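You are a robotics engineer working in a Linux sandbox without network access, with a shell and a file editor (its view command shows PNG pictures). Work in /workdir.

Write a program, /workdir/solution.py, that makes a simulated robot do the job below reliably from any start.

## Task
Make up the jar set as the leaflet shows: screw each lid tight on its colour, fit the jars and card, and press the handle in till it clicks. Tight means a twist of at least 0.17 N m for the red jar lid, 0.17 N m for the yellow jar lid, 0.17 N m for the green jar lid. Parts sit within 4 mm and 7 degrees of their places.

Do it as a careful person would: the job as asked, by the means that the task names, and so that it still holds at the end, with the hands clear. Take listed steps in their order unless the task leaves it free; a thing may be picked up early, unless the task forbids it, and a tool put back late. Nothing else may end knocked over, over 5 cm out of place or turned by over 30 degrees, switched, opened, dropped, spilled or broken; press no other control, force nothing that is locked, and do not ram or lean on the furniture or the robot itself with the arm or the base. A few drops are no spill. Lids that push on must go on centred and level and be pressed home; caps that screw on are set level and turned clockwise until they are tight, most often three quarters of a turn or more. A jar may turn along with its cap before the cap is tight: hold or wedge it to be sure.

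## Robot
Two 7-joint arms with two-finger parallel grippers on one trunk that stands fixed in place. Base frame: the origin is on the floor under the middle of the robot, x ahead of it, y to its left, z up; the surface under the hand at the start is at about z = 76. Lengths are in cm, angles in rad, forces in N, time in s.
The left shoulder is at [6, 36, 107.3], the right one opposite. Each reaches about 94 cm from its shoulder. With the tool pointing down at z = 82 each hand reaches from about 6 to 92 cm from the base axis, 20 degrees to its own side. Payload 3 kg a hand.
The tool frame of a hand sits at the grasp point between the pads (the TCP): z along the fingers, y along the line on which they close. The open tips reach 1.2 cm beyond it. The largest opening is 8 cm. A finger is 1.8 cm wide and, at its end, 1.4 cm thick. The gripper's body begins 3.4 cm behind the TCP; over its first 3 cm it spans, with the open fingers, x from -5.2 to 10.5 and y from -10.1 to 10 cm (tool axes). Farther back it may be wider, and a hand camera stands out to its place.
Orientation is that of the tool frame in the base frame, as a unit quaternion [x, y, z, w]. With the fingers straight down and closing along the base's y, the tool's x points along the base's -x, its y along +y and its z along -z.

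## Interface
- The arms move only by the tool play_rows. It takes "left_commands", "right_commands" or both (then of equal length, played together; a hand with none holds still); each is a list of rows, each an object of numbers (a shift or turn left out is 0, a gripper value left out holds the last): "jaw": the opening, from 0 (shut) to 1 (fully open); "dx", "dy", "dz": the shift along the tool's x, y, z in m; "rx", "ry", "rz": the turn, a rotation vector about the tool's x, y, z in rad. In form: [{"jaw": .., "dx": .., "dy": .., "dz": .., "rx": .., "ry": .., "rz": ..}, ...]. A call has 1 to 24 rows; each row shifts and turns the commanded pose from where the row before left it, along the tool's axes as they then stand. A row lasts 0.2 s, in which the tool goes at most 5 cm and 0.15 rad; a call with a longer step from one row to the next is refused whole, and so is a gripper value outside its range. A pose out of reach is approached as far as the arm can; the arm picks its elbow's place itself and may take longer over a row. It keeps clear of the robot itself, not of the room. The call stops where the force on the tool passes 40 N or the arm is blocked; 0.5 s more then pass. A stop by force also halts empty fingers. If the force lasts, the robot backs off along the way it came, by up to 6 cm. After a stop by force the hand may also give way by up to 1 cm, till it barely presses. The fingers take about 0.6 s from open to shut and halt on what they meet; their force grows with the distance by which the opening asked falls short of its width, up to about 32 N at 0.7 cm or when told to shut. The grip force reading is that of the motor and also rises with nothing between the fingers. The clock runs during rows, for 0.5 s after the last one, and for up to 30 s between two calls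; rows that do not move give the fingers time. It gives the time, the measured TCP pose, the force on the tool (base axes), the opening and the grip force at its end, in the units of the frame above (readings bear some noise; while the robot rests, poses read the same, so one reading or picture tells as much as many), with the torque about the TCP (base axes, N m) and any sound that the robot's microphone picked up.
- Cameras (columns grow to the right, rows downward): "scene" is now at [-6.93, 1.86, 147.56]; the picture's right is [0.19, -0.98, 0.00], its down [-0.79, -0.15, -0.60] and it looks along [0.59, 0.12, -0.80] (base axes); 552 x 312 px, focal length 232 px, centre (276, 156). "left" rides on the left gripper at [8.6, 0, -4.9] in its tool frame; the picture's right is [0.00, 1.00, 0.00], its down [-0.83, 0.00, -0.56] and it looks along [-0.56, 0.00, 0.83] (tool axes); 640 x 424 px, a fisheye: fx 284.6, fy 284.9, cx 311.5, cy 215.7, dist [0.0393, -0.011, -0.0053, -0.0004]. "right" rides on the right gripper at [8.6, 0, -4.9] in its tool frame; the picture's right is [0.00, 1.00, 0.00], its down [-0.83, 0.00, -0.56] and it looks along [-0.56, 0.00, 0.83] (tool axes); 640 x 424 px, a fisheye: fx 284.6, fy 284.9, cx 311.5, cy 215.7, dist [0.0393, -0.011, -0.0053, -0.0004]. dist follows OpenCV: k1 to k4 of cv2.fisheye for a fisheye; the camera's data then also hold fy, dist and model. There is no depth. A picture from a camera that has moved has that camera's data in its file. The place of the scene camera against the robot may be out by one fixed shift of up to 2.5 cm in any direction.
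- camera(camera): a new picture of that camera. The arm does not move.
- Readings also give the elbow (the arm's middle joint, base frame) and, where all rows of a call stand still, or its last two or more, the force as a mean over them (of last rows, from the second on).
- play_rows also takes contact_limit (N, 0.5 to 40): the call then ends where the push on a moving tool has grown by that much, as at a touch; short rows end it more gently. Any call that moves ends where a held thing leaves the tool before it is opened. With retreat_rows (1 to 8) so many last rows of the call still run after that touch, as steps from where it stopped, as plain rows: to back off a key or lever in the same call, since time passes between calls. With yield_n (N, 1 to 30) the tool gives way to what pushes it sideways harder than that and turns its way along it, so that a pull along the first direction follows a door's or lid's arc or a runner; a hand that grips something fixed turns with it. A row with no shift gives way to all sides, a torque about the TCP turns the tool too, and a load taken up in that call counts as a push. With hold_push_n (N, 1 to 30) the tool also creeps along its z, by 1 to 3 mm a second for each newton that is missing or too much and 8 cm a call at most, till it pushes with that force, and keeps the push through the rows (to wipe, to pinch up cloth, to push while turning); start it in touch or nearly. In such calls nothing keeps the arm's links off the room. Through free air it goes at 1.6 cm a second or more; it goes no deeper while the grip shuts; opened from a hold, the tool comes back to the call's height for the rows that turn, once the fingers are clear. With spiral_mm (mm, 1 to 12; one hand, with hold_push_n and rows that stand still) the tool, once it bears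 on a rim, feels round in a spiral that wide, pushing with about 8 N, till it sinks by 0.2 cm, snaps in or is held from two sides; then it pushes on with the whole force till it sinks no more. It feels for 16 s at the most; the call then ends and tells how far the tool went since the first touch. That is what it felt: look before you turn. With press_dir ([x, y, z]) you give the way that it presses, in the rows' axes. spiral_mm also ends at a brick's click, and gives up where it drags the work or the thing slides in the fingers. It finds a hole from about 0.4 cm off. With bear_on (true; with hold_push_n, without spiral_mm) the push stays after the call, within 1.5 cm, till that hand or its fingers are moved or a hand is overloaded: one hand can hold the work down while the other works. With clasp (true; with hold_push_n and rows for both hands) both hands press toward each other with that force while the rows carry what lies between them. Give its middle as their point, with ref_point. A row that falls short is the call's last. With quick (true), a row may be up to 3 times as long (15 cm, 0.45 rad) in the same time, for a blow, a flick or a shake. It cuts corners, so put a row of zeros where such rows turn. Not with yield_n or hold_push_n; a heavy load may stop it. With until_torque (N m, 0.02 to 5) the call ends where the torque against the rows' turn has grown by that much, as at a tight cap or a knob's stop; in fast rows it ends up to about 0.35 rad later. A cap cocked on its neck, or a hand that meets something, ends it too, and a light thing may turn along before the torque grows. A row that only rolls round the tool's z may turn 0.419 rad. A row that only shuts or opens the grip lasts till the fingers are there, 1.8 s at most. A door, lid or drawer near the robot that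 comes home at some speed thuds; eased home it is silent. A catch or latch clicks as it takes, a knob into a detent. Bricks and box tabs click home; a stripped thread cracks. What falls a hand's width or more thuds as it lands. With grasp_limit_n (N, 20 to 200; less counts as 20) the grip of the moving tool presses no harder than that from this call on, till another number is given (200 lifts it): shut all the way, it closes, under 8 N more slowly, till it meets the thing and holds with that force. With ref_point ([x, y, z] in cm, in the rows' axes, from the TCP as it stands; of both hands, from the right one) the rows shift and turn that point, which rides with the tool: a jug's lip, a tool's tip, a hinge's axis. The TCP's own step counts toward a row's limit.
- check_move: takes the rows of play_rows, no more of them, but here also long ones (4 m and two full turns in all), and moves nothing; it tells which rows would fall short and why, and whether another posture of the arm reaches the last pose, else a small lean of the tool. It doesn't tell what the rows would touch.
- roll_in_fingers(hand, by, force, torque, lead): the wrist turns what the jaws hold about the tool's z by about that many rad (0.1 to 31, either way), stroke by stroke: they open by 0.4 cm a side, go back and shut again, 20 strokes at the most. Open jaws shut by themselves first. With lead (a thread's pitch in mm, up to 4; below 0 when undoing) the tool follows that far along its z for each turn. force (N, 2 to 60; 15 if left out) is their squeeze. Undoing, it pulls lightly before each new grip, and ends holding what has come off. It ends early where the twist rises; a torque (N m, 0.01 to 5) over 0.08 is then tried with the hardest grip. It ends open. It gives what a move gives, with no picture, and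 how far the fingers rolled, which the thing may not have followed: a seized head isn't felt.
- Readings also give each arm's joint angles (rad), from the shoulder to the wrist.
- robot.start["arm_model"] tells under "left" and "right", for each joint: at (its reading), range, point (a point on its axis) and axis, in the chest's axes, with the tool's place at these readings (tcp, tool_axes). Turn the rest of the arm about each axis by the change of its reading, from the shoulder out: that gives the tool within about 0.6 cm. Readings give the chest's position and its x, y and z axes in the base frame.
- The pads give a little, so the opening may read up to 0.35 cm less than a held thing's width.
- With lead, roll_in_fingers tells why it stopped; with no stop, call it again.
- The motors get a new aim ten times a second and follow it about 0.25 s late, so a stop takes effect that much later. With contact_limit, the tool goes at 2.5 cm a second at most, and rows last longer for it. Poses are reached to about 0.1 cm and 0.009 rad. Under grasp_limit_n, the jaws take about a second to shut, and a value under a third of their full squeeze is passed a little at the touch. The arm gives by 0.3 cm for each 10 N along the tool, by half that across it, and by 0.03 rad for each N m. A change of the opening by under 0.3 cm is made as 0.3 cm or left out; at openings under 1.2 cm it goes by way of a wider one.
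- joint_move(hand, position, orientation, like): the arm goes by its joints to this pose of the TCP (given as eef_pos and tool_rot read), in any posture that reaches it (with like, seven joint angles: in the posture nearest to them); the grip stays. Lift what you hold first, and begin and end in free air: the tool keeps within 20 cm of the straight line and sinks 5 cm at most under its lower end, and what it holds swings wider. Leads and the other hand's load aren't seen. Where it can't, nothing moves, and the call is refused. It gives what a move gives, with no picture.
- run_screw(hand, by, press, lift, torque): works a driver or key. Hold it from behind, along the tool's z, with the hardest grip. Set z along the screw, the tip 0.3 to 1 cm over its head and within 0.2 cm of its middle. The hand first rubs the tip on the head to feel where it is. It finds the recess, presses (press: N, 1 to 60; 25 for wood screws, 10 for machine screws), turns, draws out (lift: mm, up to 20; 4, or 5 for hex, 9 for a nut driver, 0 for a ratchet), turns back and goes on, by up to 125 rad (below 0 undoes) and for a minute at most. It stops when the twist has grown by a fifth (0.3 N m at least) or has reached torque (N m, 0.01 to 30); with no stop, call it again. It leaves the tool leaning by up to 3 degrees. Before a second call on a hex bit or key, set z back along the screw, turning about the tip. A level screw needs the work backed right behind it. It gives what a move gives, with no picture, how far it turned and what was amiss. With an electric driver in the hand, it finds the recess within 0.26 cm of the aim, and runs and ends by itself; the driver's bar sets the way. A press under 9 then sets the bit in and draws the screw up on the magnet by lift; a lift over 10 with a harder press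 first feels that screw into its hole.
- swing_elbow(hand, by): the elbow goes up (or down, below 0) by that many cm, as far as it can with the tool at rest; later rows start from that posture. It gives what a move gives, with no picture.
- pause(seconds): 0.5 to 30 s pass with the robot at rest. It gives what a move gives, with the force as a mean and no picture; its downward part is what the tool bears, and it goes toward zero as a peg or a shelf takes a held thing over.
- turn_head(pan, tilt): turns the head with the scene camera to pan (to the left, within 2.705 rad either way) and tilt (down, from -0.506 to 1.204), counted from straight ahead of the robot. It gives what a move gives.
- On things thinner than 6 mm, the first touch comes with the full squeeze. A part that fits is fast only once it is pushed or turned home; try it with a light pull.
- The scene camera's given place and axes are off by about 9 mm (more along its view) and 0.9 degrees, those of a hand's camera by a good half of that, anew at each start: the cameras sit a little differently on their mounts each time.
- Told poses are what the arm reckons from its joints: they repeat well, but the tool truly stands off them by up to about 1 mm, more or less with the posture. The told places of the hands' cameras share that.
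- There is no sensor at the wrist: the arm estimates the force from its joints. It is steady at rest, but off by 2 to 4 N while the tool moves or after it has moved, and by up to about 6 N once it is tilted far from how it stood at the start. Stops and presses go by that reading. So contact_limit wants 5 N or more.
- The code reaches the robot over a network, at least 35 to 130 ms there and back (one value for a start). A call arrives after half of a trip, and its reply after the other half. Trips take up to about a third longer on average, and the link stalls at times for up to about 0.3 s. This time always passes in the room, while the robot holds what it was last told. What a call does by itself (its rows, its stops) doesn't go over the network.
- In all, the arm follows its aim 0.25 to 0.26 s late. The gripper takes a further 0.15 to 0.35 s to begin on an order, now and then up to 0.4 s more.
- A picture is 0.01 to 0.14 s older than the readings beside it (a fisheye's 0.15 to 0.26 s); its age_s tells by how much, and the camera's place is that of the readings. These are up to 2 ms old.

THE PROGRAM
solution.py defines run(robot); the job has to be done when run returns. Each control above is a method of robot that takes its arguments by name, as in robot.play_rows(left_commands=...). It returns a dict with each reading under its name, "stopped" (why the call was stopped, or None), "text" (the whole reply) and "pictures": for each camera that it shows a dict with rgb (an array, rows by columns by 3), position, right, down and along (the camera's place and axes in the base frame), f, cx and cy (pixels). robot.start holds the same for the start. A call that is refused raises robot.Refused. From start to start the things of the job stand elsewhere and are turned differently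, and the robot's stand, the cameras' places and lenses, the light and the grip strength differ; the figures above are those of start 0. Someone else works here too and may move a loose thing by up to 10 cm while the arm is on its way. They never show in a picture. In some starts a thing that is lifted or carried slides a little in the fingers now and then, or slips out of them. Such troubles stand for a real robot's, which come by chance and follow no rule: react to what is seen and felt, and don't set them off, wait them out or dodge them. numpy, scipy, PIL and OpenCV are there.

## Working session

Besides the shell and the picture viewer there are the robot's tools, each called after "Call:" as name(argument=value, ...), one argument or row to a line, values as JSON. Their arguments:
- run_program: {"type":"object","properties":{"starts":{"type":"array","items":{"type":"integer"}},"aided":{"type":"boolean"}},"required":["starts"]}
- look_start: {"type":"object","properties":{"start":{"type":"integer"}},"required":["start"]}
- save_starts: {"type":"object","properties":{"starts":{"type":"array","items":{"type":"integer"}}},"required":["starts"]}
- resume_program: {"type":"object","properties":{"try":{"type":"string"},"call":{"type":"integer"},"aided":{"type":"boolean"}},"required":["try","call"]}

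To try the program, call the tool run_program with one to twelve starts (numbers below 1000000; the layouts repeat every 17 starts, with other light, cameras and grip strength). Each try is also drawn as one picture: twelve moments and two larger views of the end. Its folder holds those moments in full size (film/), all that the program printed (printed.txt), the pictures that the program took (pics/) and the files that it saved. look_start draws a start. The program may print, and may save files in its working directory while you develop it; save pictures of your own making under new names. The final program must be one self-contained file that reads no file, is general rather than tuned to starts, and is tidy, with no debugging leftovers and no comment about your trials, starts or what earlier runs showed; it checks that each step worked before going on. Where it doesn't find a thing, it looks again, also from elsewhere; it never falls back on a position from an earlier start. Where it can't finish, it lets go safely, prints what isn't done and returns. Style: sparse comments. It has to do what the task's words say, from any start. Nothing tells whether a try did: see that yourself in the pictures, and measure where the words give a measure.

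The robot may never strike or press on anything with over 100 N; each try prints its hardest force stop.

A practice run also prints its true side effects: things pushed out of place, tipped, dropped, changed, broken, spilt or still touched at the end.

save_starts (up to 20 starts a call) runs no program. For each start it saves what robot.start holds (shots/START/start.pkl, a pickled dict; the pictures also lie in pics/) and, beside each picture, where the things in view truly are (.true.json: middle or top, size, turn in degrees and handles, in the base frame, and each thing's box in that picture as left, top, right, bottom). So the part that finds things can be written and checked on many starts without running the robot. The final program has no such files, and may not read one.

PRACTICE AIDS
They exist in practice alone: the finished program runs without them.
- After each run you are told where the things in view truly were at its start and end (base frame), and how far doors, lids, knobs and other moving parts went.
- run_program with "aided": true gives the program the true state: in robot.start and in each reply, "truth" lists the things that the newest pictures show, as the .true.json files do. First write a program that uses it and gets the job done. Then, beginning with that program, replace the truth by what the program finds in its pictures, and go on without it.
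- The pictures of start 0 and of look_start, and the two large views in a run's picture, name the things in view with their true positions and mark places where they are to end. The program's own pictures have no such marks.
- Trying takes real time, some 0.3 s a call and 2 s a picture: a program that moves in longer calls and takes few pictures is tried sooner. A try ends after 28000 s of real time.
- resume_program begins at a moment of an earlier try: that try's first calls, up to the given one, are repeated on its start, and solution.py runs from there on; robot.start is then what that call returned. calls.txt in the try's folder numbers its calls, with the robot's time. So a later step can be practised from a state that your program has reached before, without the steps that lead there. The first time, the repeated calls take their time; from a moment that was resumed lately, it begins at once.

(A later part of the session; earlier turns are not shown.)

Call:
run_program(
  starts=[212,301,302,303,304,305,306,307,308,309,310,311],
  aided=true,
)

```text
start 212: the program ran to its end; ended at 1084 s after 707 calls; force stops 0; side effects: none; picture: runs/038_start212/film.png
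truly, at the start (base frame, cm): wooden jar carrier middle [73.0, 4.7, 78.4], turned -90.0 degrees; red sweet jar middle [69.9, 37.7, 80.5], turned 18.0 degrees; yellow sweet jar middle [75.5, 25.5, 80.5], turned 175.0 degrees; green sweet jar middle [63.5, 16.7, 80.5], turned -85.0 degrees; whale card middle [79.4, -16.3, 79.7], turned -90.0 degrees; red jar lid middle [56.7, -19.9, 77.7], turned 1.0 degrees; yellow jar lid middle [56.3, 4.3, 77.7], turned 113.0 degrees; green jar lid middle [62.5, -7.5, 77.7], turned 91.0 degrees; carrying handle middle [70.9, -27.8, 83.8], turned 0.0 degrees; handle holder middle [70.9, -27.8, 77.9], turned 0.0 degrees; slotted block middle [79.4, -16.3, 77.7], turned -90.0 degrees; beige work board middle [69.9, 4.7, 76.4], turned -90.0 degrees
truly, at the end (base frame, cm): wooden jar carrier middle [72.6, 4.9, 78.4], turned -104.0 degrees; red sweet jar middle [75.1, 11.1, 81.3], turned -17.0 degrees; yellow sweet jar middle [73.5, 4.7, 81.3], turned 164.0 degrees; green sweet jar middle [71.9, -1.8, 81.3], turned -105.0 degrees; whale card middle [69.1, 5.8, 80.0], turned -104.0 degrees; red jar lid middle [75.1, 11.1, 84.5], turned -79.0 degrees; yellow jar lid middle [73.5, 4.7, 84.5], turned 33.0 degrees; green jar lid middle [71.9, -1.8, 84.5], turned 63.0 degrees; carrying handle middle [70.9, -27.9, 83.8], turned 0.0 degrees
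truly, parts that move: upper blank right front tab turns from 90 (shut) to 0 (open) degrees: -0 at the start, -0 to -0 on the way, -0 at the end
[57] yellow jar: the yellow jar is not where it was seen
[471] handle: the carrier is not in sight
[484] handle: the carrier is not in sight
[497] handle: the carrier is not in sight
[537] handle: the carrier is not in sight
[550] handle: the carrier is not in sight
[560] handle: it does not go into its sockets
[603] handle: the carrier is not in sight
[616] handle: the carrier is not in sight
[629] handle: the carrier is not in sight
[669] handle: the carrier is not in sight
[682] handle: the carrier is not in sight
[695] handle: the carrier is not in sight
[705] Not done: the handle and what follows it.

start 301: the program ran to its end; ended at 693 s after 484 calls; force stops 0; side effects: none; picture: runs/038_start301/film.png
truly, at the start (base frame, cm): wooden jar carrier middle [57.8, 3.4, 78.4], turned -90.0 degrees; red sweet jar middle [45.4, 37.8, 80.5], turned -172.0 degrees; yellow sweet jar middle [59.7, 22.3, 80.5], turned 63.0 degrees; green sweet jar middle [42.0, 30.3, 80.5], turned 81.0 degrees; whale card middle [64.2, -17.6, 79.7], turned -90.0 degrees; red jar lid middle [52.1, -21.4, 77.7], turned -160.0 degrees; yellow jar lid middle [41.6, -12.5, 77.7], turned 92.0 degrees; green jar lid middle [46.3, -1.9, 77.7], turned 96.0 degrees; carrying handle middle [55.7, -29.1, 83.8], turned 0.0 degrees; beige work board middle [54.7, 3.4, 76.4], turned -90.0 degrees; handle holder middle [55.7, -29.1, 77.9], turned 0.0 degrees; leaflet middle [82.3, 2.9, 89.3], turned -87.0 degrees; slotted block middle [64.2, -17.6, 77.7], turned -90.0 degrees; gift with a red bow middle [81.0, 35.7,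 85.9], turned -89.0 degrees
truly, at the end (base frame, cm): wooden jar carrier middle [57.5, 4.0, 78.4], turned -102.0 degrees; red sweet jar middle [59.8, 10.3, 81.3], turned 166.0 degrees; yellow sweet jar middle [58.4, 3.8, 81.3], turned 77.0 degrees; green sweet jar middle [57.1, -2.7, 81.3], turned 77.0 degrees; whale card middle [54.0, 4.8, 80.0], turned -102.0 degrees; red jar lid middle [59.8, 10.3, 84.5], turned 145.0 degrees; yellow jar lid middle [58.4, 3.8, 84.5], turned 23.0 degrees; green jar lid middle [57.1, -2.7, 84.5], turned -32.0 degrees; carrying handle middle [58.5, 3.8, 84.1], turned 78.0 degrees; handle holder middle [55.7, -29.1, 77.9], turned 0.0 degrees
truly, parts that move: upper blank right front tab turns from 90 (shut) to 0 (open) degrees: -0 at the start, -0 to -0 on the way, -0 at the end
[35] red jar: the red jar is not where it was seen

start 302: the program ran to its end; ended at 691 s after 473 calls; force stops 0; side effects: none; picture: runs/038_start302/film.png
truly, at the start (base frame, cm): wooden jar carrier middle [63.6, 6.0, 78.4], turned -90.0 degrees; red sweet jar middle [72.2, 22.8, 80.5], turned 105.0 degrees; yellow sweet jar middle [52.4, 4.4, 80.5], turned 157.0 degrees; green sweet jar middle [44.1, 25.7, 80.2], turned -77.0 degrees; whale card middle [70.0, -15.0, 79.7], turned -90.0 degrees; red jar lid middle [44.1, 0.0, 77.3], turned -133.0 degrees; yellow jar lid middle [47.5, 13.7, 77.7], turned 39.0 degrees; green jar lid middle [49.0, -8.1, 77.7], turned 7.0 degrees; carrying handle middle [61.5, -26.5, 83.8], turned 0.0 degrees; gift with a red bow middle [86.0, 35.7, 85.9], turned -89.0 degrees; handle holder middle [61.5, -26.5, 77.9], turned 0.0 degrees; maroon gift middle [86.1, 35.9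, 79.2], turned -91.0 degrees; beige work board middle [60.5, 6.0, 76.4], turned -90.0 degrees; slotted block middle [70.0, -15.0, 77.7], turned -90.0 degrees; leaflet middle [87.5, 1.0, 89.3], turned -90.0 degrees
truly, at the end (base frame, cm): wooden jar carrier middle [63.6, 6.1, 78.4], turned -101.0 degrees; red sweet jar middle [65.7, 12.4, 81.3], turned 78.0 degrees; yellow sweet jar middle [64.5, 5.9, 81.3], turned 167.0 degrees; green sweet jar middle [63.3, -0.5, 81.3], turned -103.0 degrees; whale card middle [60.2, 6.8, 80.0], turned -101.0 degrees; red jar lid middle [65.7, 12.4, 84.5], turned 115.0 degrees; yellow jar lid middle [64.5, 5.9, 84.5], turned -56.0 degrees; green jar lid middle [63.3, -0.5, 84.5], turned -72.0 degrees; carrying handle middle [64.6, 5.9, 84.1], turned 79.0 degrees; handle holder middle [61.5, -26.5, 77.9], turned 0.0 degrees

start 303: the program ran to its end; ended at 851 s after 534 calls; force stops 0; side effects: none; picture: runs/038_start303/film.png
truly, at the start (base frame, cm): wooden jar carrier middle [45.7, 18.9, 78.4], turned 89.0 degrees; red sweet jar middle [63.9, 32.6, 80.5], turned 160.0 degrees; yellow sweet jar middle [66.6, 22.4, 80.5], turned 116.0 degrees; green sweet jar middle [67.8, 48.8, 80.5], turned -69.0 degrees; whale card middle [70.0, -5.0, 79.7], turned -90.0 degrees; red jar lid middle [59.6, 11.7, 77.7], turned 18.0 degrees; yellow jar lid middle [56.5, 4.2, 77.7], turned -80.0 degrees; green jar lid middle [53.0, -6.0, 77.7], turned -118.0 degrees; carrying handle middle [61.5, -16.5, 83.8], turned 0.0 degrees; handle holder middle [61.5, -16.5, 77.9], turned 0.0 degrees; beige work board middle [60.5, 16.0, 76.4], turned -90.0 degrees; slotted block middle [70.0, -5.0, 77.7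], turned -90.0 degrees; gift with a red bow middle [86.0, 45.7, 85.9], turned -89.0 degrees; leaflet middle [88.0, 12.4, 89.3], turned -91.0 degrees; maroon gift middle [86.1, 45.9, 79.2], turned -91.0 degrees
truly, at the end (base frame, cm): wooden jar carrier middle [55.0, 38.7, 78.4], turned 83.0 degrees; red sweet jar middle [53.3, 32.3, 81.3], turned 172.0 degrees; yellow sweet jar middle [54.0, 38.8, 81.3], turned 81.0 degrees; green sweet jar middle [54.8, 45.4, 81.3], turned 170.0 degrees; whale card middle [58.6, 38.4, 80.0], turned 83.0 degrees; red jar lid middle [53.3, 32.3, 84.5], turned -52.0 degrees; yellow jar lid middle [54.0, 38.8, 84.5], turned -145.0 degrees; green jar lid middle [54.8, 45.4, 84.5], turned -168.0 degrees; carrying handle middle [54.0, 38.8, 84.1], turned 83.0 degrees
truly, parts that move: upper blank right front tab turns from 90 (shut) to 0 (open) degrees: -0 at the start, -0 to -0 on the way, -0 at the end; tape roll turns from 0 (shut) to 360 (open) degrees: -0 at the start, -0 to -0 on the way, -0 at the end; upper blank right wall turns from 90 (shut) to 0 (open) degrees: 0 at the start, 0 to 0 on the way, 0 at the end
[419] card: it slipped from the fingers

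start 304: the program ran to its end; ended at 687 s after 460 calls; force stops 0; side effects: none; picture: runs/038_start304/film.png
truly, at the start (base frame, cm): wooden jar carrier middle [60.8, 14.6, 78.4], turned 24.0 degrees; red sweet jar middle [47.1, 42.0, 80.5], turned -132.0 degrees; yellow sweet jar middle [55.6, 31.9, 80.5], turned 39.0 degrees; green sweet jar middle [65.9, 52.0, 80.5], turned -179.0 degrees; whale card middle [70.4, -4.8, 79.7], turned -90.0 degrees; red jar lid middle [53.4, -7.3, 77.7], turned -90.0 degrees; yellow jar lid middle [61.4, -3.8, 77.7], turned -90.0 degrees; green jar lid middle [45.1, -1.8, 77.4], turned 122.0 degrees; carrying handle middle [61.9, -16.3, 83.8], turned 0.0 degrees; handle holder middle [61.9, -16.3, 77.9], turned 0.0 degrees; beige work board middle [60.9, 16.2, 76.4], turned -90.0 degrees; slotted block middle [70.4, -4.8, 77.7], turned -90.0 degrees; leaflet middle [87.2, 13.3, 89.3], turned -91.0 degrees
truly, at the end (base frame, cm): wooden jar carrier middle [61.0, 14.3, 78.4], turned 20.0 degrees; red sweet jar middle [54.5, 12.9, 81.3], turned -163.0 degrees; yellow sweet jar middle [60.7, 15.1, 81.3], turned 18.0 degrees; green sweet jar middle [66.8, 17.5, 81.3], turned -162.0 degrees; whale card middle [62.2, 11.0, 80.0], turned 20.0 degrees; red jar lid middle [54.5, 12.9, 84.5], turned 159.0 degrees; yellow jar lid middle [60.7, 15.1, 84.5], turned -157.0 degrees; green jar lid middle [66.8, 17.5, 84.5], turned 74.0 degrees; carrying handle middle [60.7, 15.2, 84.1], turned 20.0 degrees
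truly, parts that move: upper blank right front tab turns from 90 (shut) to 0 (open) degrees: -0 at the start, -0 to -0 on the way, -0 at the end; upper blank right wall turns from 90 (shut) to 0 (open) degrees: 0 at the start, 0 to 0 on the way, 0 at the end; lower blank right front tab turns from 90 (shut) to 0 (open) degrees: -0 at the start, -0 to -0 on the way, -0 at the end

start 305: the program ran to its end; ended at 973 s after 629 calls; force stops 0; side effects: none; picture: runs/038_start305/film.png
truly, at the start (base frame, cm): wooden jar carrier middle [66.9, 8.0, 78.4], turned -175.0 degrees; red sweet jar middle [55.2, 46.0, 80.5], turned -81.0 degrees; yellow sweet jar middle [74.1, 45.6, 80.5], turned 55.0 degrees; green sweet jar middle [66.6, 49.1, 80.5], turned -180.0 degrees; whale card middle [75.2, -8.7, 79.7], turned -90.0 degrees; red jar lid middle [49.4, 2.4, 77.3], turned 71.0 degrees; yellow jar lid middle [58.6, 18.1, 77.7], turned -123.0 degrees; green jar lid middle [54.1, -5.6, 77.7], turned -64.0 degrees; carrying handle middle [66.7, -20.2, 83.8], turned 0.0 degrees; handle holder middle [66.7, -20.2, 77.9], turned 0.0 degrees; slotted block middle [75.2, -8.7, 77.7], turned -90.0 degrees; gift with a red bow middle [91.0, 40.7, 85.9], turned -89.0 degrees
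truly, at the end (base frame, cm): wooden jar carrier middle [64.0, 8.2, 78.4], turned -162.0 degrees; red sweet jar middle [70.5, 9.3, 81.3], turned -164.0 degrees; yellow sweet jar middle [64.3, 7.3, 81.3], turned 113.0 degrees; green sweet jar middle [57.9, 5.3, 81.3], turned -164.0 degrees; whale card middle [62.9, 11.7, 80.0], turned -162.0 degrees; red jar lid middle [70.5, 9.3, 84.5], turned 71.0 degrees; yellow jar lid middle [64.3, 7.3, 84.5], turned -104.0 degrees; green jar lid middle [57.9, 5.3, 84.5], turned -116.0 degrees; carrying handle middle [64.3, 7.3, 84.1], turned 18.0 degrees
truly, parts that move: upper blank right front tab turns from 90 (shut) to 0 (open) degrees: -0 at the start, -0 to -0 on the way, -0 at the end; lower blank right front tab turns from 90 (shut) to 0 (open) degrees: -0 at the start, -0 to -0 on the way, -0 at the end; upper blank front wall turns from 90 (shut) to 0 (open) degrees: 0 at the start, 0 to 0 on the way, 0 at the end
[39] red jar: it slipped from the fingers
[61] red jar: it slipped from the fingers
[83] red jar: it slipped from the fingers
[122] yellow jar: it slipped from the fingers
[140] yellow jar: the yellow jar is not where it was seen
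[178] yellow jar: it slipped from the fingers
[200] yellow jar: it slipped from the fingers

start 306: the program ran to its end; ended at 668 s after 473 calls; force stops 0; side effects: none; picture: runs/038_start306/film.png
truly, at the start (base frame, cm): wooden jar carrier middle [53.3, 7.9, 78.4], turned -90.0 degrees; red sweet jar middle [52.3, 28.0, 80.5], turned -107.0 degrees; yellow sweet jar middle [42.7, 1.1, 80.5], turned 119.0 degrees; green sweet jar middle [36.5, 39.6, 80.5], turned -97.0 degrees; whale card middle [59.8, -13.1, 79.7], turned -90.0 degrees; red jar lid middle [52.0, -12.6, 77.7], turned 91.0 degrees; yellow jar lid middle [41.6, 9.5, 77.7], turned 118.0 degrees; green jar lid middle [34.5, -5.5, 77.4], turned 179.0 degrees; carrying handle middle [51.3, -24.6, 83.8], turned 0.0 degrees; gift with a red bow middle [76.0, 35.7, 85.9], turned -89.0 degrees; handle holder middle [51.3, -24.6, 77.9], turned 0.0 degrees; maroon gift middle [76.1, 35.9, 79.2], turned -90.0 degrees; beige work board middle [50.3, 7.9, 76.4], turned -90.0 degrees; slotted block middle [59.8, -13.1, 77.7], turned -90.0 degrees; leaflet middle [76.5, -0.9, 89.3], turned -89.0 degrees; gift with a pink bow middle [95.3, 35.5, 85.9], turned -91.0 degrees
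truly, at the end (base frame, cm): wooden jar carrier middle [53.9, 8.0, 78.4], turned -98.0 degrees; red sweet jar middle [55.7, 14.4, 81.3], turned -101.0 degrees; yellow sweet jar middle [54.8, 7.9, 81.3], turned 79.0 degrees; green sweet jar middle [53.9, 1.3, 81.3], turned 171.0 degrees; whale card middle [50.3, 8.5, 80.0], turned -98.0 degrees; red jar lid middle [55.7, 14.4, 84.5], turned -32.0 degrees; yellow jar lid middle [54.8, 7.9, 84.5], turned 13.0 degrees; green jar lid middle [53.9, 1.3, 84.5], turned 78.0 degrees; carrying handle middle [54.8, 7.8, 84.1], turned 83.0 degrees; handle holder middle [51.3, -24.6, 77.9], turned 0.0 degrees

start 307: the program ran to its end; ended at 702 s after 488 calls; force stops 0; side effects: none; picture: runs/038_start307/film.png
truly, at the start (base frame, cm): wooden jar carrier middle [67.8, 21.8, 78.4], turned -179.0 degrees; red sweet jar middle [80.7, 44.9, 80.5], turned 110.0 degrees; yellow sweet jar middle [72.0, 4.4, 80.5], turned 155.0 degrees; green sweet jar middle [82.1, 34.8, 80.5], turned -31.0 degrees; whale card middle [80.0, -10.0, 79.7], turned -90.0 degrees; red jar lid middle [55.1, -13.2, 77.5], turned 148.0 degrees; yellow jar lid middle [58.2, -1.1, 77.7], turned -179.0 degrees; green jar lid middle [54.5, 10.2, 77.4], turned -57.0 degrees; carrying handle middle [71.5, -21.5, 83.8], turned 0.0 degrees; handle holder middle [71.5, -21.5, 77.9], turned 0.0 degrees; slotted block middle [80.0, -10.0, 77.7], turned -90.0 degrees; beige work board middle [70.5, 11.0, 76.4], turned -90.0 degrees
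truly, at the end (base frame, cm): wooden jar carrier middle [67.0, 9.4, 78.4], turned -142.0 degrees; red sweet jar middle [72.8, 12.7, 81.3], turned 128.0 degrees; yellow sweet jar middle [67.6, 8.6, 81.3], turned -49.0 degrees; green sweet jar middle [62.4, 4.5, 81.3], turned 36.0 degrees; whale card middle [64.8, 12.2, 80.0], turned -142.0 degrees; red jar lid middle [72.8, 12.7, 84.5], turned 158.0 degrees; yellow jar lid middle [67.6, 8.6, 84.5], turned 157.0 degrees; green jar lid middle [62.4, 4.5, 84.5], turned -84.0 degrees; carrying handle middle [67.6, 8.6, 84.1], turned 38.0 degrees
truly, parts that move: upper blank right front tab turns from 90 (shut) to 0 (open) degrees: -0 at the start, -0 to -0 on the way, -0 at the end; upper blank right wall turns from 90 (shut) to 0 (open) degrees: 0 at the start, 0 to 0 on the way, 0 at the end; lower blank right front tab turns from 90 (shut) to 0 (open) degrees: -0 at the start, -0 to -0 on the way, -0 at the end
[57] yellow jar: the yellow jar is not where it was seen

start 308: the program ran to its end; ended at 681 s after 475 calls; force stops 0; side effects: none; picture: runs/038_start308/film.png
truly, at the start (base frame, cm): wooden jar carrier middle [68.7, 9.3, 78.4], turned -90.0 degrees; red sweet jar middle [66.9, 33.0, 80.5], turned -155.0 degrees; yellow sweet jar middle [52.9, 27.6, 80.5], turned -63.0 degrees; green sweet jar middle [76.5, 33.8, 80.5], turned -63.0 degrees; whale card middle [75.1, -11.8, 79.7], turned -90.0 degrees; red jar lid middle [57.1, 3.5, 77.7], turned -50.0 degrees; yellow jar lid middle [49.4, 2.7, 77.3], turned -6.0 degrees; green jar lid middle [50.3, -14.9, 77.5], turned -86.0 degrees; carrying handle middle [66.6, -23.2, 83.8], turned 0.0 degrees; handle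 holder middle [66.6, -23.2, 77.9], turned 0.0 degrees; beige work board middle [65.6, 9.3, 76.4], turned -90.0 degrees; slotted block middle [75.1, -11.8, 77.7], turned -90.0 degrees; leaflet middle [91.8, 4.8, 89.3], turned -89.0 degrees; gift with a red bow middle [91.0, 40.7, 85.9], turned -89.0 degrees
truly, at the end (base frame, cm): wooden jar carrier middle [67.7, 9.8, 78.4], turned -114.0 degrees; red sweet jar middle [71.2, 15.5, 81.3], turned 154.0 degrees; yellow sweet jar middle [68.6, 9.5, 81.3], turned -117.0 degrees; green sweet jar middle [65.9, 3.5, 81.3], turned 155.0 degrees; whale card middle [64.4, 11.4, 80.0], turned -114.0 degrees; red jar lid middle [71.2, 15.5, 84.5], turned 163.0 degrees; yellow jar lid middle [68.6, 9.5, 84.5], turned -125.0 degrees; green jar lid middle [65.9, 3.5, 84.5], turned 149.0 degrees; carrying handle middle [68.5, 9.5, 84.1], turned 66.0 degrees

start 309: the program ran to its end; ended at 642 s after 459 calls; force stops 0; side effects: none; picture: runs/038_start309/film.png
truly, at the start (base frame, cm): wooden jar carrier middle [46.0, 17.8, 78.4], turned 167.0 degrees; red sweet jar middle [37.4, 40.8, 80.5], turned 87.0 degrees; yellow sweet jar middle [42.4, 33.2, 80.5], turned 75.0 degrees; green sweet jar middle [57.9, 40.2, 80.5], turned 50.0 degrees; whale card middle [59.1, -3.7, 79.7], turned -90.0 degrees; red jar lid middle [34.3, 1.4, 77.5], turned 42.0 degrees; yellow jar lid middle [55.7, 29.3, 77.7], turned 32.0 degrees; green jar lid middle [46.7, -0.2, 77.7], turned -101.0 degrees; carrying handle middle [50.5, -15.1, 83.8], turned 0.0 degrees; slotted block middle [59.1, -3.7, 77.7], turned -90.0 degrees; handle holder middle [50.5, -15.1, 77.9], turned 0.0 degrees; beige work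 board middle [49.8, 17.4, 76.4], turned -90.0 degrees; leaflet middle [76.3, 11.7, 89.3], turned -89.0 degrees; gift with a red bow middle [76.0, 45.7, 85.9], turned -89.0 degrees
truly, at the end (base frame, cm): wooden jar carrier middle [46.1, 17.1, 78.4], turned 160.0 degrees; red sweet jar middle [52.0, 14.1, 81.3], turned 70.0 degrees; yellow sweet jar middle [45.7, 16.3, 81.3], turned 69.0 degrees; green sweet jar middle [39.5, 18.5, 81.3], turned -21.0 degrees; whale card middle [47.2, 20.4, 80.0], turned 160.0 degrees; red jar lid middle [52.0, 14.1, 84.5], turned -9.0 degrees; yellow jar lid middle [45.7, 16.3, 84.5], turned -69.0 degrees; green jar lid middle [39.5, 18.5, 84.5], turned 180.0 degrees; carrying handle middle [45.7, 16.2, 84.1], turned -20.0 degrees; beige work board middle [49.9, 17.3, 76.4], turned -90.0 degrees
truly, parts that move: upper blank right front tab turns from 90 (shut) to 0 (open) degrees: -0 at the start, -0 to -0 on the way, -0 at the end

start 310: the program ran to its end; ended at 649 s after 463 calls; force stops 0; side effects: none; picture: runs/038_start310/film.png
truly, at the start (base frame, cm): wooden jar carrier middle [68.1, 15.6, 78.4], turned -89.0 degrees; red sweet jar middle [64.4, 45.6, 80.5], turned 16.0 degrees; yellow sweet jar middle [52.0, 9.7, 80.5], turned 101.0 degrees; green sweet jar middle [53.6, 25.9, 80.5], turned 74.0 degrees; whale card middle [74.9, -5.2, 79.7], turned -89.0 degrees; red jar lid middle [53.4, -9.0, 77.7], turned 98.0 degrees; yellow jar lid middle [68.5, -1.9, 77.7], turned 13.0 degrees; green jar lid middle [59.2, -1.4, 77.7], turned -71.0 degrees; carrying handle middle [66.6, -16.9, 83.8], turned 1.0 degrees; handle holder middle [66.6, -16.9, 77.9], turned 1.0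 degrees; beige work board middle [65.0, 15.6, 76.4], turned -89.0 degrees; slotted block middle [74.9, -5.2, 77.7], turned -89.0 degrees; leaflet middle [91.5, 11.1, 89.3], turned -90.0 degrees
truly, at the end (base frame, cm): wooden jar carrier middle [68.5, 15.9, 78.4], turned -95.0 degrees; red sweet jar middle [69.9, 22.4, 81.3], turned -6.0 degrees; yellow sweet jar middle [69.4, 15.9, 81.3], turned 83.0 degrees; green sweet jar middle [68.8, 9.3, 81.3], turned 83.0 degrees; whale card middle [65.0, 16.2, 80.0], turned -95.0 degrees; red jar lid middle [69.9, 22.4, 84.5], turned 32.0 degrees; yellow jar lid middle [69.4, 15.9, 84.5], turned -80.0 degrees; green jar lid middle [68.8, 9.3, 84.5], turned -136.0 degrees; carrying handle middle [69.4, 15.9, 84.1], turned 85.0 degrees
truly, parts that move: upper blank right front tab turns from 90 (shut) to 0 (open) degrees: -0 at the start, -0 to -0 on the way, -0 at the end

start 311: the program ran to its end; ended at 775 s after 520 calls; force stops 0; side effects: none; picture: runs/038_start311/film.png
truly, at the start (base frame, cm): wooden jar carrier middle [69.9, 16.9, 78.4], turned -5.0 degrees; red sweet jar middle [60.9, 58.8, 78.5], turned -156.0 degrees; yellow sweet jar middle [62.8, 29.3, 80.5], turned 36.0 degrees; green sweet jar middle [76.9, 34.2, 80.5], turned -138.0 degrees; whale card middle [80.0, -5.0, 79.7], turned -90.0 degrees; red jar lid middle [60.0, 5.4, 77.7], turned 175.0 degrees; yellow jar lid middle [68.9, 0.0, 77.7], turned 36.0 degrees; green jar lid middle [54.5, -8.4, 77.4], turned 35.0 degrees; carrying handle middle [71.5, -16.5, 83.8], turned 0.0 degrees; handle holder middle [71.5, -16.5, 77.9], turned 0.0 degrees; beige work board middle [70.5, 16.0, 76.4],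 turned -90.0 degrees; slotted block middle [80.0, -5.0, 77.7], turned -90.0 degrees
truly, at the end (base frame, cm): wooden jar carrier middle [67.1, 12.6, 78.4], turned -11.0 degrees; red sweet jar middle [60.8, 14.7, 81.3], turned 74.0 degrees; yellow sweet jar middle [67.2, 13.6, 81.3], turned 77.0 degrees; green sweet jar middle [73.7, 12.3, 81.3], turned 167.0 degrees; whale card middle [66.4, 9.1, 80.0], turned -11.0 degrees; red jar lid middle [60.8, 14.7, 84.5], turned 83.0 degrees; yellow jar lid middle [67.2, 13.6, 84.5], turned -39.0 degrees; green jar lid middle [73.7, 12.3, 84.5], turned -24.0 degrees; carrying handle middle [67.2, 13.5, 84.1], turned -11.0 degrees
truly, parts that move: upper blank right front tab turns from 90 (shut) to 0 (open) degrees: -0 at the start, -0 to -0 on the way, -0 at the end
```

```bash
cd /workdir; python dev/brief.py 038_start212 | tail -9 | cut -c1-260; grep -v refit runs/038_start212/debug.txt | awk -F'[][]' '$2>=435 && $2<=562' | cut -c1-170; python dev/show.py 038_start212 2 1.0 452 461 465 471
```

```text
   [94] green jar L 2.8 g0 0.05
   [116] red lid L 1.6 g0 0.09 tight@468 F9 max-early 0.26 [0.19 0.37 0.26 0.19 0.57 0.62 0.66]
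   [216] yellow lid L 1.1 g0 -0.07 tight@463 F10 max-early 0.26 [0.06 0.12 0.15 0.27 0.30 0.72 0.86]
   [311] green lid R 1.7 g0 0.09 tight@461 F11 max-early 0.14 [0.12 0.24 0.30 0.35 0.22 0.63 0.66]
   [407] card R 1.0 g12 0.47
   [448] handle R 2.6 g1 !![471] handle: the carrier is not in sight!! !![484] handle: the carrier is not in sight!! !![497] handle: the carrier is not in sight!! -0.02
   [514] handle R 2.6 g1 !![537] handle: the carrier is not in sight!! !![550] handle: the carrier is not in sight!! -0.72 !![560] handle: it does not go into its sockets!! -0.83
   [580] handle R 2.6 g1 !![603] handle: the carrier is not in sight!! !![616] handle: the carrier is not in sight!! !![629] handle: the carrier is not in sight!! -0.01
   [646] handle R 2.6 g1 !![669] handle: the carrier is not in sight!! !![682] handle: the carrier is not in sight!! !![695] handle: the carrier is not in sight!! -0.02 !![705] Not done: the handle and what follows it.!!
[435]    short 0.47 (0, 0) 
[441]    confirm carrier was (0.14 -0.12 -0.00 0.1 0.0) fit (0.07 -0.11 -0.00 0.2 0.0) sh 0.89 n 139 lk 0.75
[441]    confirm card was (0.25 -0.17 -0.00 0.2 -4.0) fit (-0.04 -0.11 0.23 0.6 -0.5) sh 0.97 n 33 lk 0.76
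[441]    confirm card was (0.25 -0.17 0.60 0.2 -4.0) fit (-0.18 -0.14 0.43 -0.0 -0.2) sh 0.97 n 34 lk 0.73
[441]    confirm card was (0.37 0.30 0.55 0.2 8.0) fit (-0.19 -0.15 0.43 -0.3 -0.2) sh 0.97 n 35 lk 0.74
[441]    confirm card was (0.14 -0.63 0.55 0.2 8.0) fit (-0.15 -0.12 0.39 0.7 -0.2) sh 0.94 n 33 lk 0.73
[447]    confirm carrier was (0.07 -0.11 -0.00 0.2 0.0) fit (0.09 -0.08 -0.00 0.2 0.0) sh 0.71 n 223 lk 0.58
[448]    way handle right 2.6 grip 1 twist -52 2
[454]    confirm handle was (-0.15 -0.10 -0.00 0.3 0.0) fit (-0.00 -0.05 -0.00 0.1 0.0) sh 0.69 n 106 lk 0.79
[461]    confirm carrier was (0.09 -0.08 -0.00 0.2 0.0) fit (0.13 -0.15 -0.00 -0.0 0.0) sh 0.91 n 42 lk 0.28
[471] handle: the carrier is not in sight
[474]    confirm carrier was (0.09 -0.08 -0.00 0.2 0.0) fit (0.13 -0.13 -0.00 -0.1 0.0) sh 0.91 n 42 lk 0.25
[484] handle: the carrier is not in sight
[487]    confirm carrier was (0.09 -0.08 -0.00 0.2 0.0) fit (0.12 -0.14 -0.00 -0.1 0.0) sh 0.91 n 41 lk 0.27
[497] handle: the carrier is not in sight
[501]    load handle was (-0.01 0.02 -0.01 -0.6 0.2) fit (-0.01 0.02 0.03 -0.6 0.2) sh 1.00 n 12 lk 0.00
[501]    confirm holder was (-0.10 -0.20 0.05 0.0 0.0) fit (-0.10 -0.20 0.05 0.0 0.0) sh 0.00 n 0 lk 0.00
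[504]    short -0.02 (0, 0) 
[513]    confirm carrier was (0.09 -0.08 -0.00 0.2 0.0) fit (0.10 -0.08 -0.00 0.2 0.0) sh 0.74 n 239 lk 0.59
[514]    way handle right 2.6 grip 1 twist -53 2
[520]    confirm handle was (-0.10 0.00 -0.00 0.0 0.0) fit (-0.06 -0.01 -0.00 0.0 0.0) sh 0.73 n 115 lk 0.76
[527]    confirm carrier was (0.10 -0.08 -0.00 0.2 0.0) fit (0.13 -0.15 -0.00 -0.3 0.0) sh 0.90 n 35 lk 0.20
[537] handle: the carrier is not in sight
[540]    confirm carrier was (0.10 -0.08 -0.00 0.2 0.0) fit (0.15 -0.12 -0.00 -0.2 0.0) sh 0.92 n 34 lk 0.23
[550] handle: the carrier is not in sight
[553]    confirm carrier was (0.10 -0.08 -0.00 0.2 0.0) fit (0.15 -0.15 -0.00 -0.3 0.0) sh 0.97 n 30 lk 0.25
[553]    load handle was (0.06 -0.08 -0.02 -0.0 0.2) fit (0.05 -0.10 -1.58 -0.0 0.5) sh 0.75 n 21 lk 0.00
[556]    load handle was (-0.04 -0.05 -1.54 0.4 0.3) fit (-0.05 -0.08 -1.53 0.4 0.4) sh 0.08 n 2 lk 0.00
[556]    confirm carrier was (0.10 -0.08 -0.00 0.2 0.0) fit (0.10 -0.08 -0.00 0.2 0.0) sh 0.00 n 0 lk -0.04
[556]    confirm carrier was (0.10 -0.08 -0.00 0.2 0.0) fit (0.13 -0.16 -0.00 -0.3 0.0) sh 0.59 n 130 lk 0.21
[559]    short -0.72 (0, 0) 
[560] handle: it does not go into its sockets
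```

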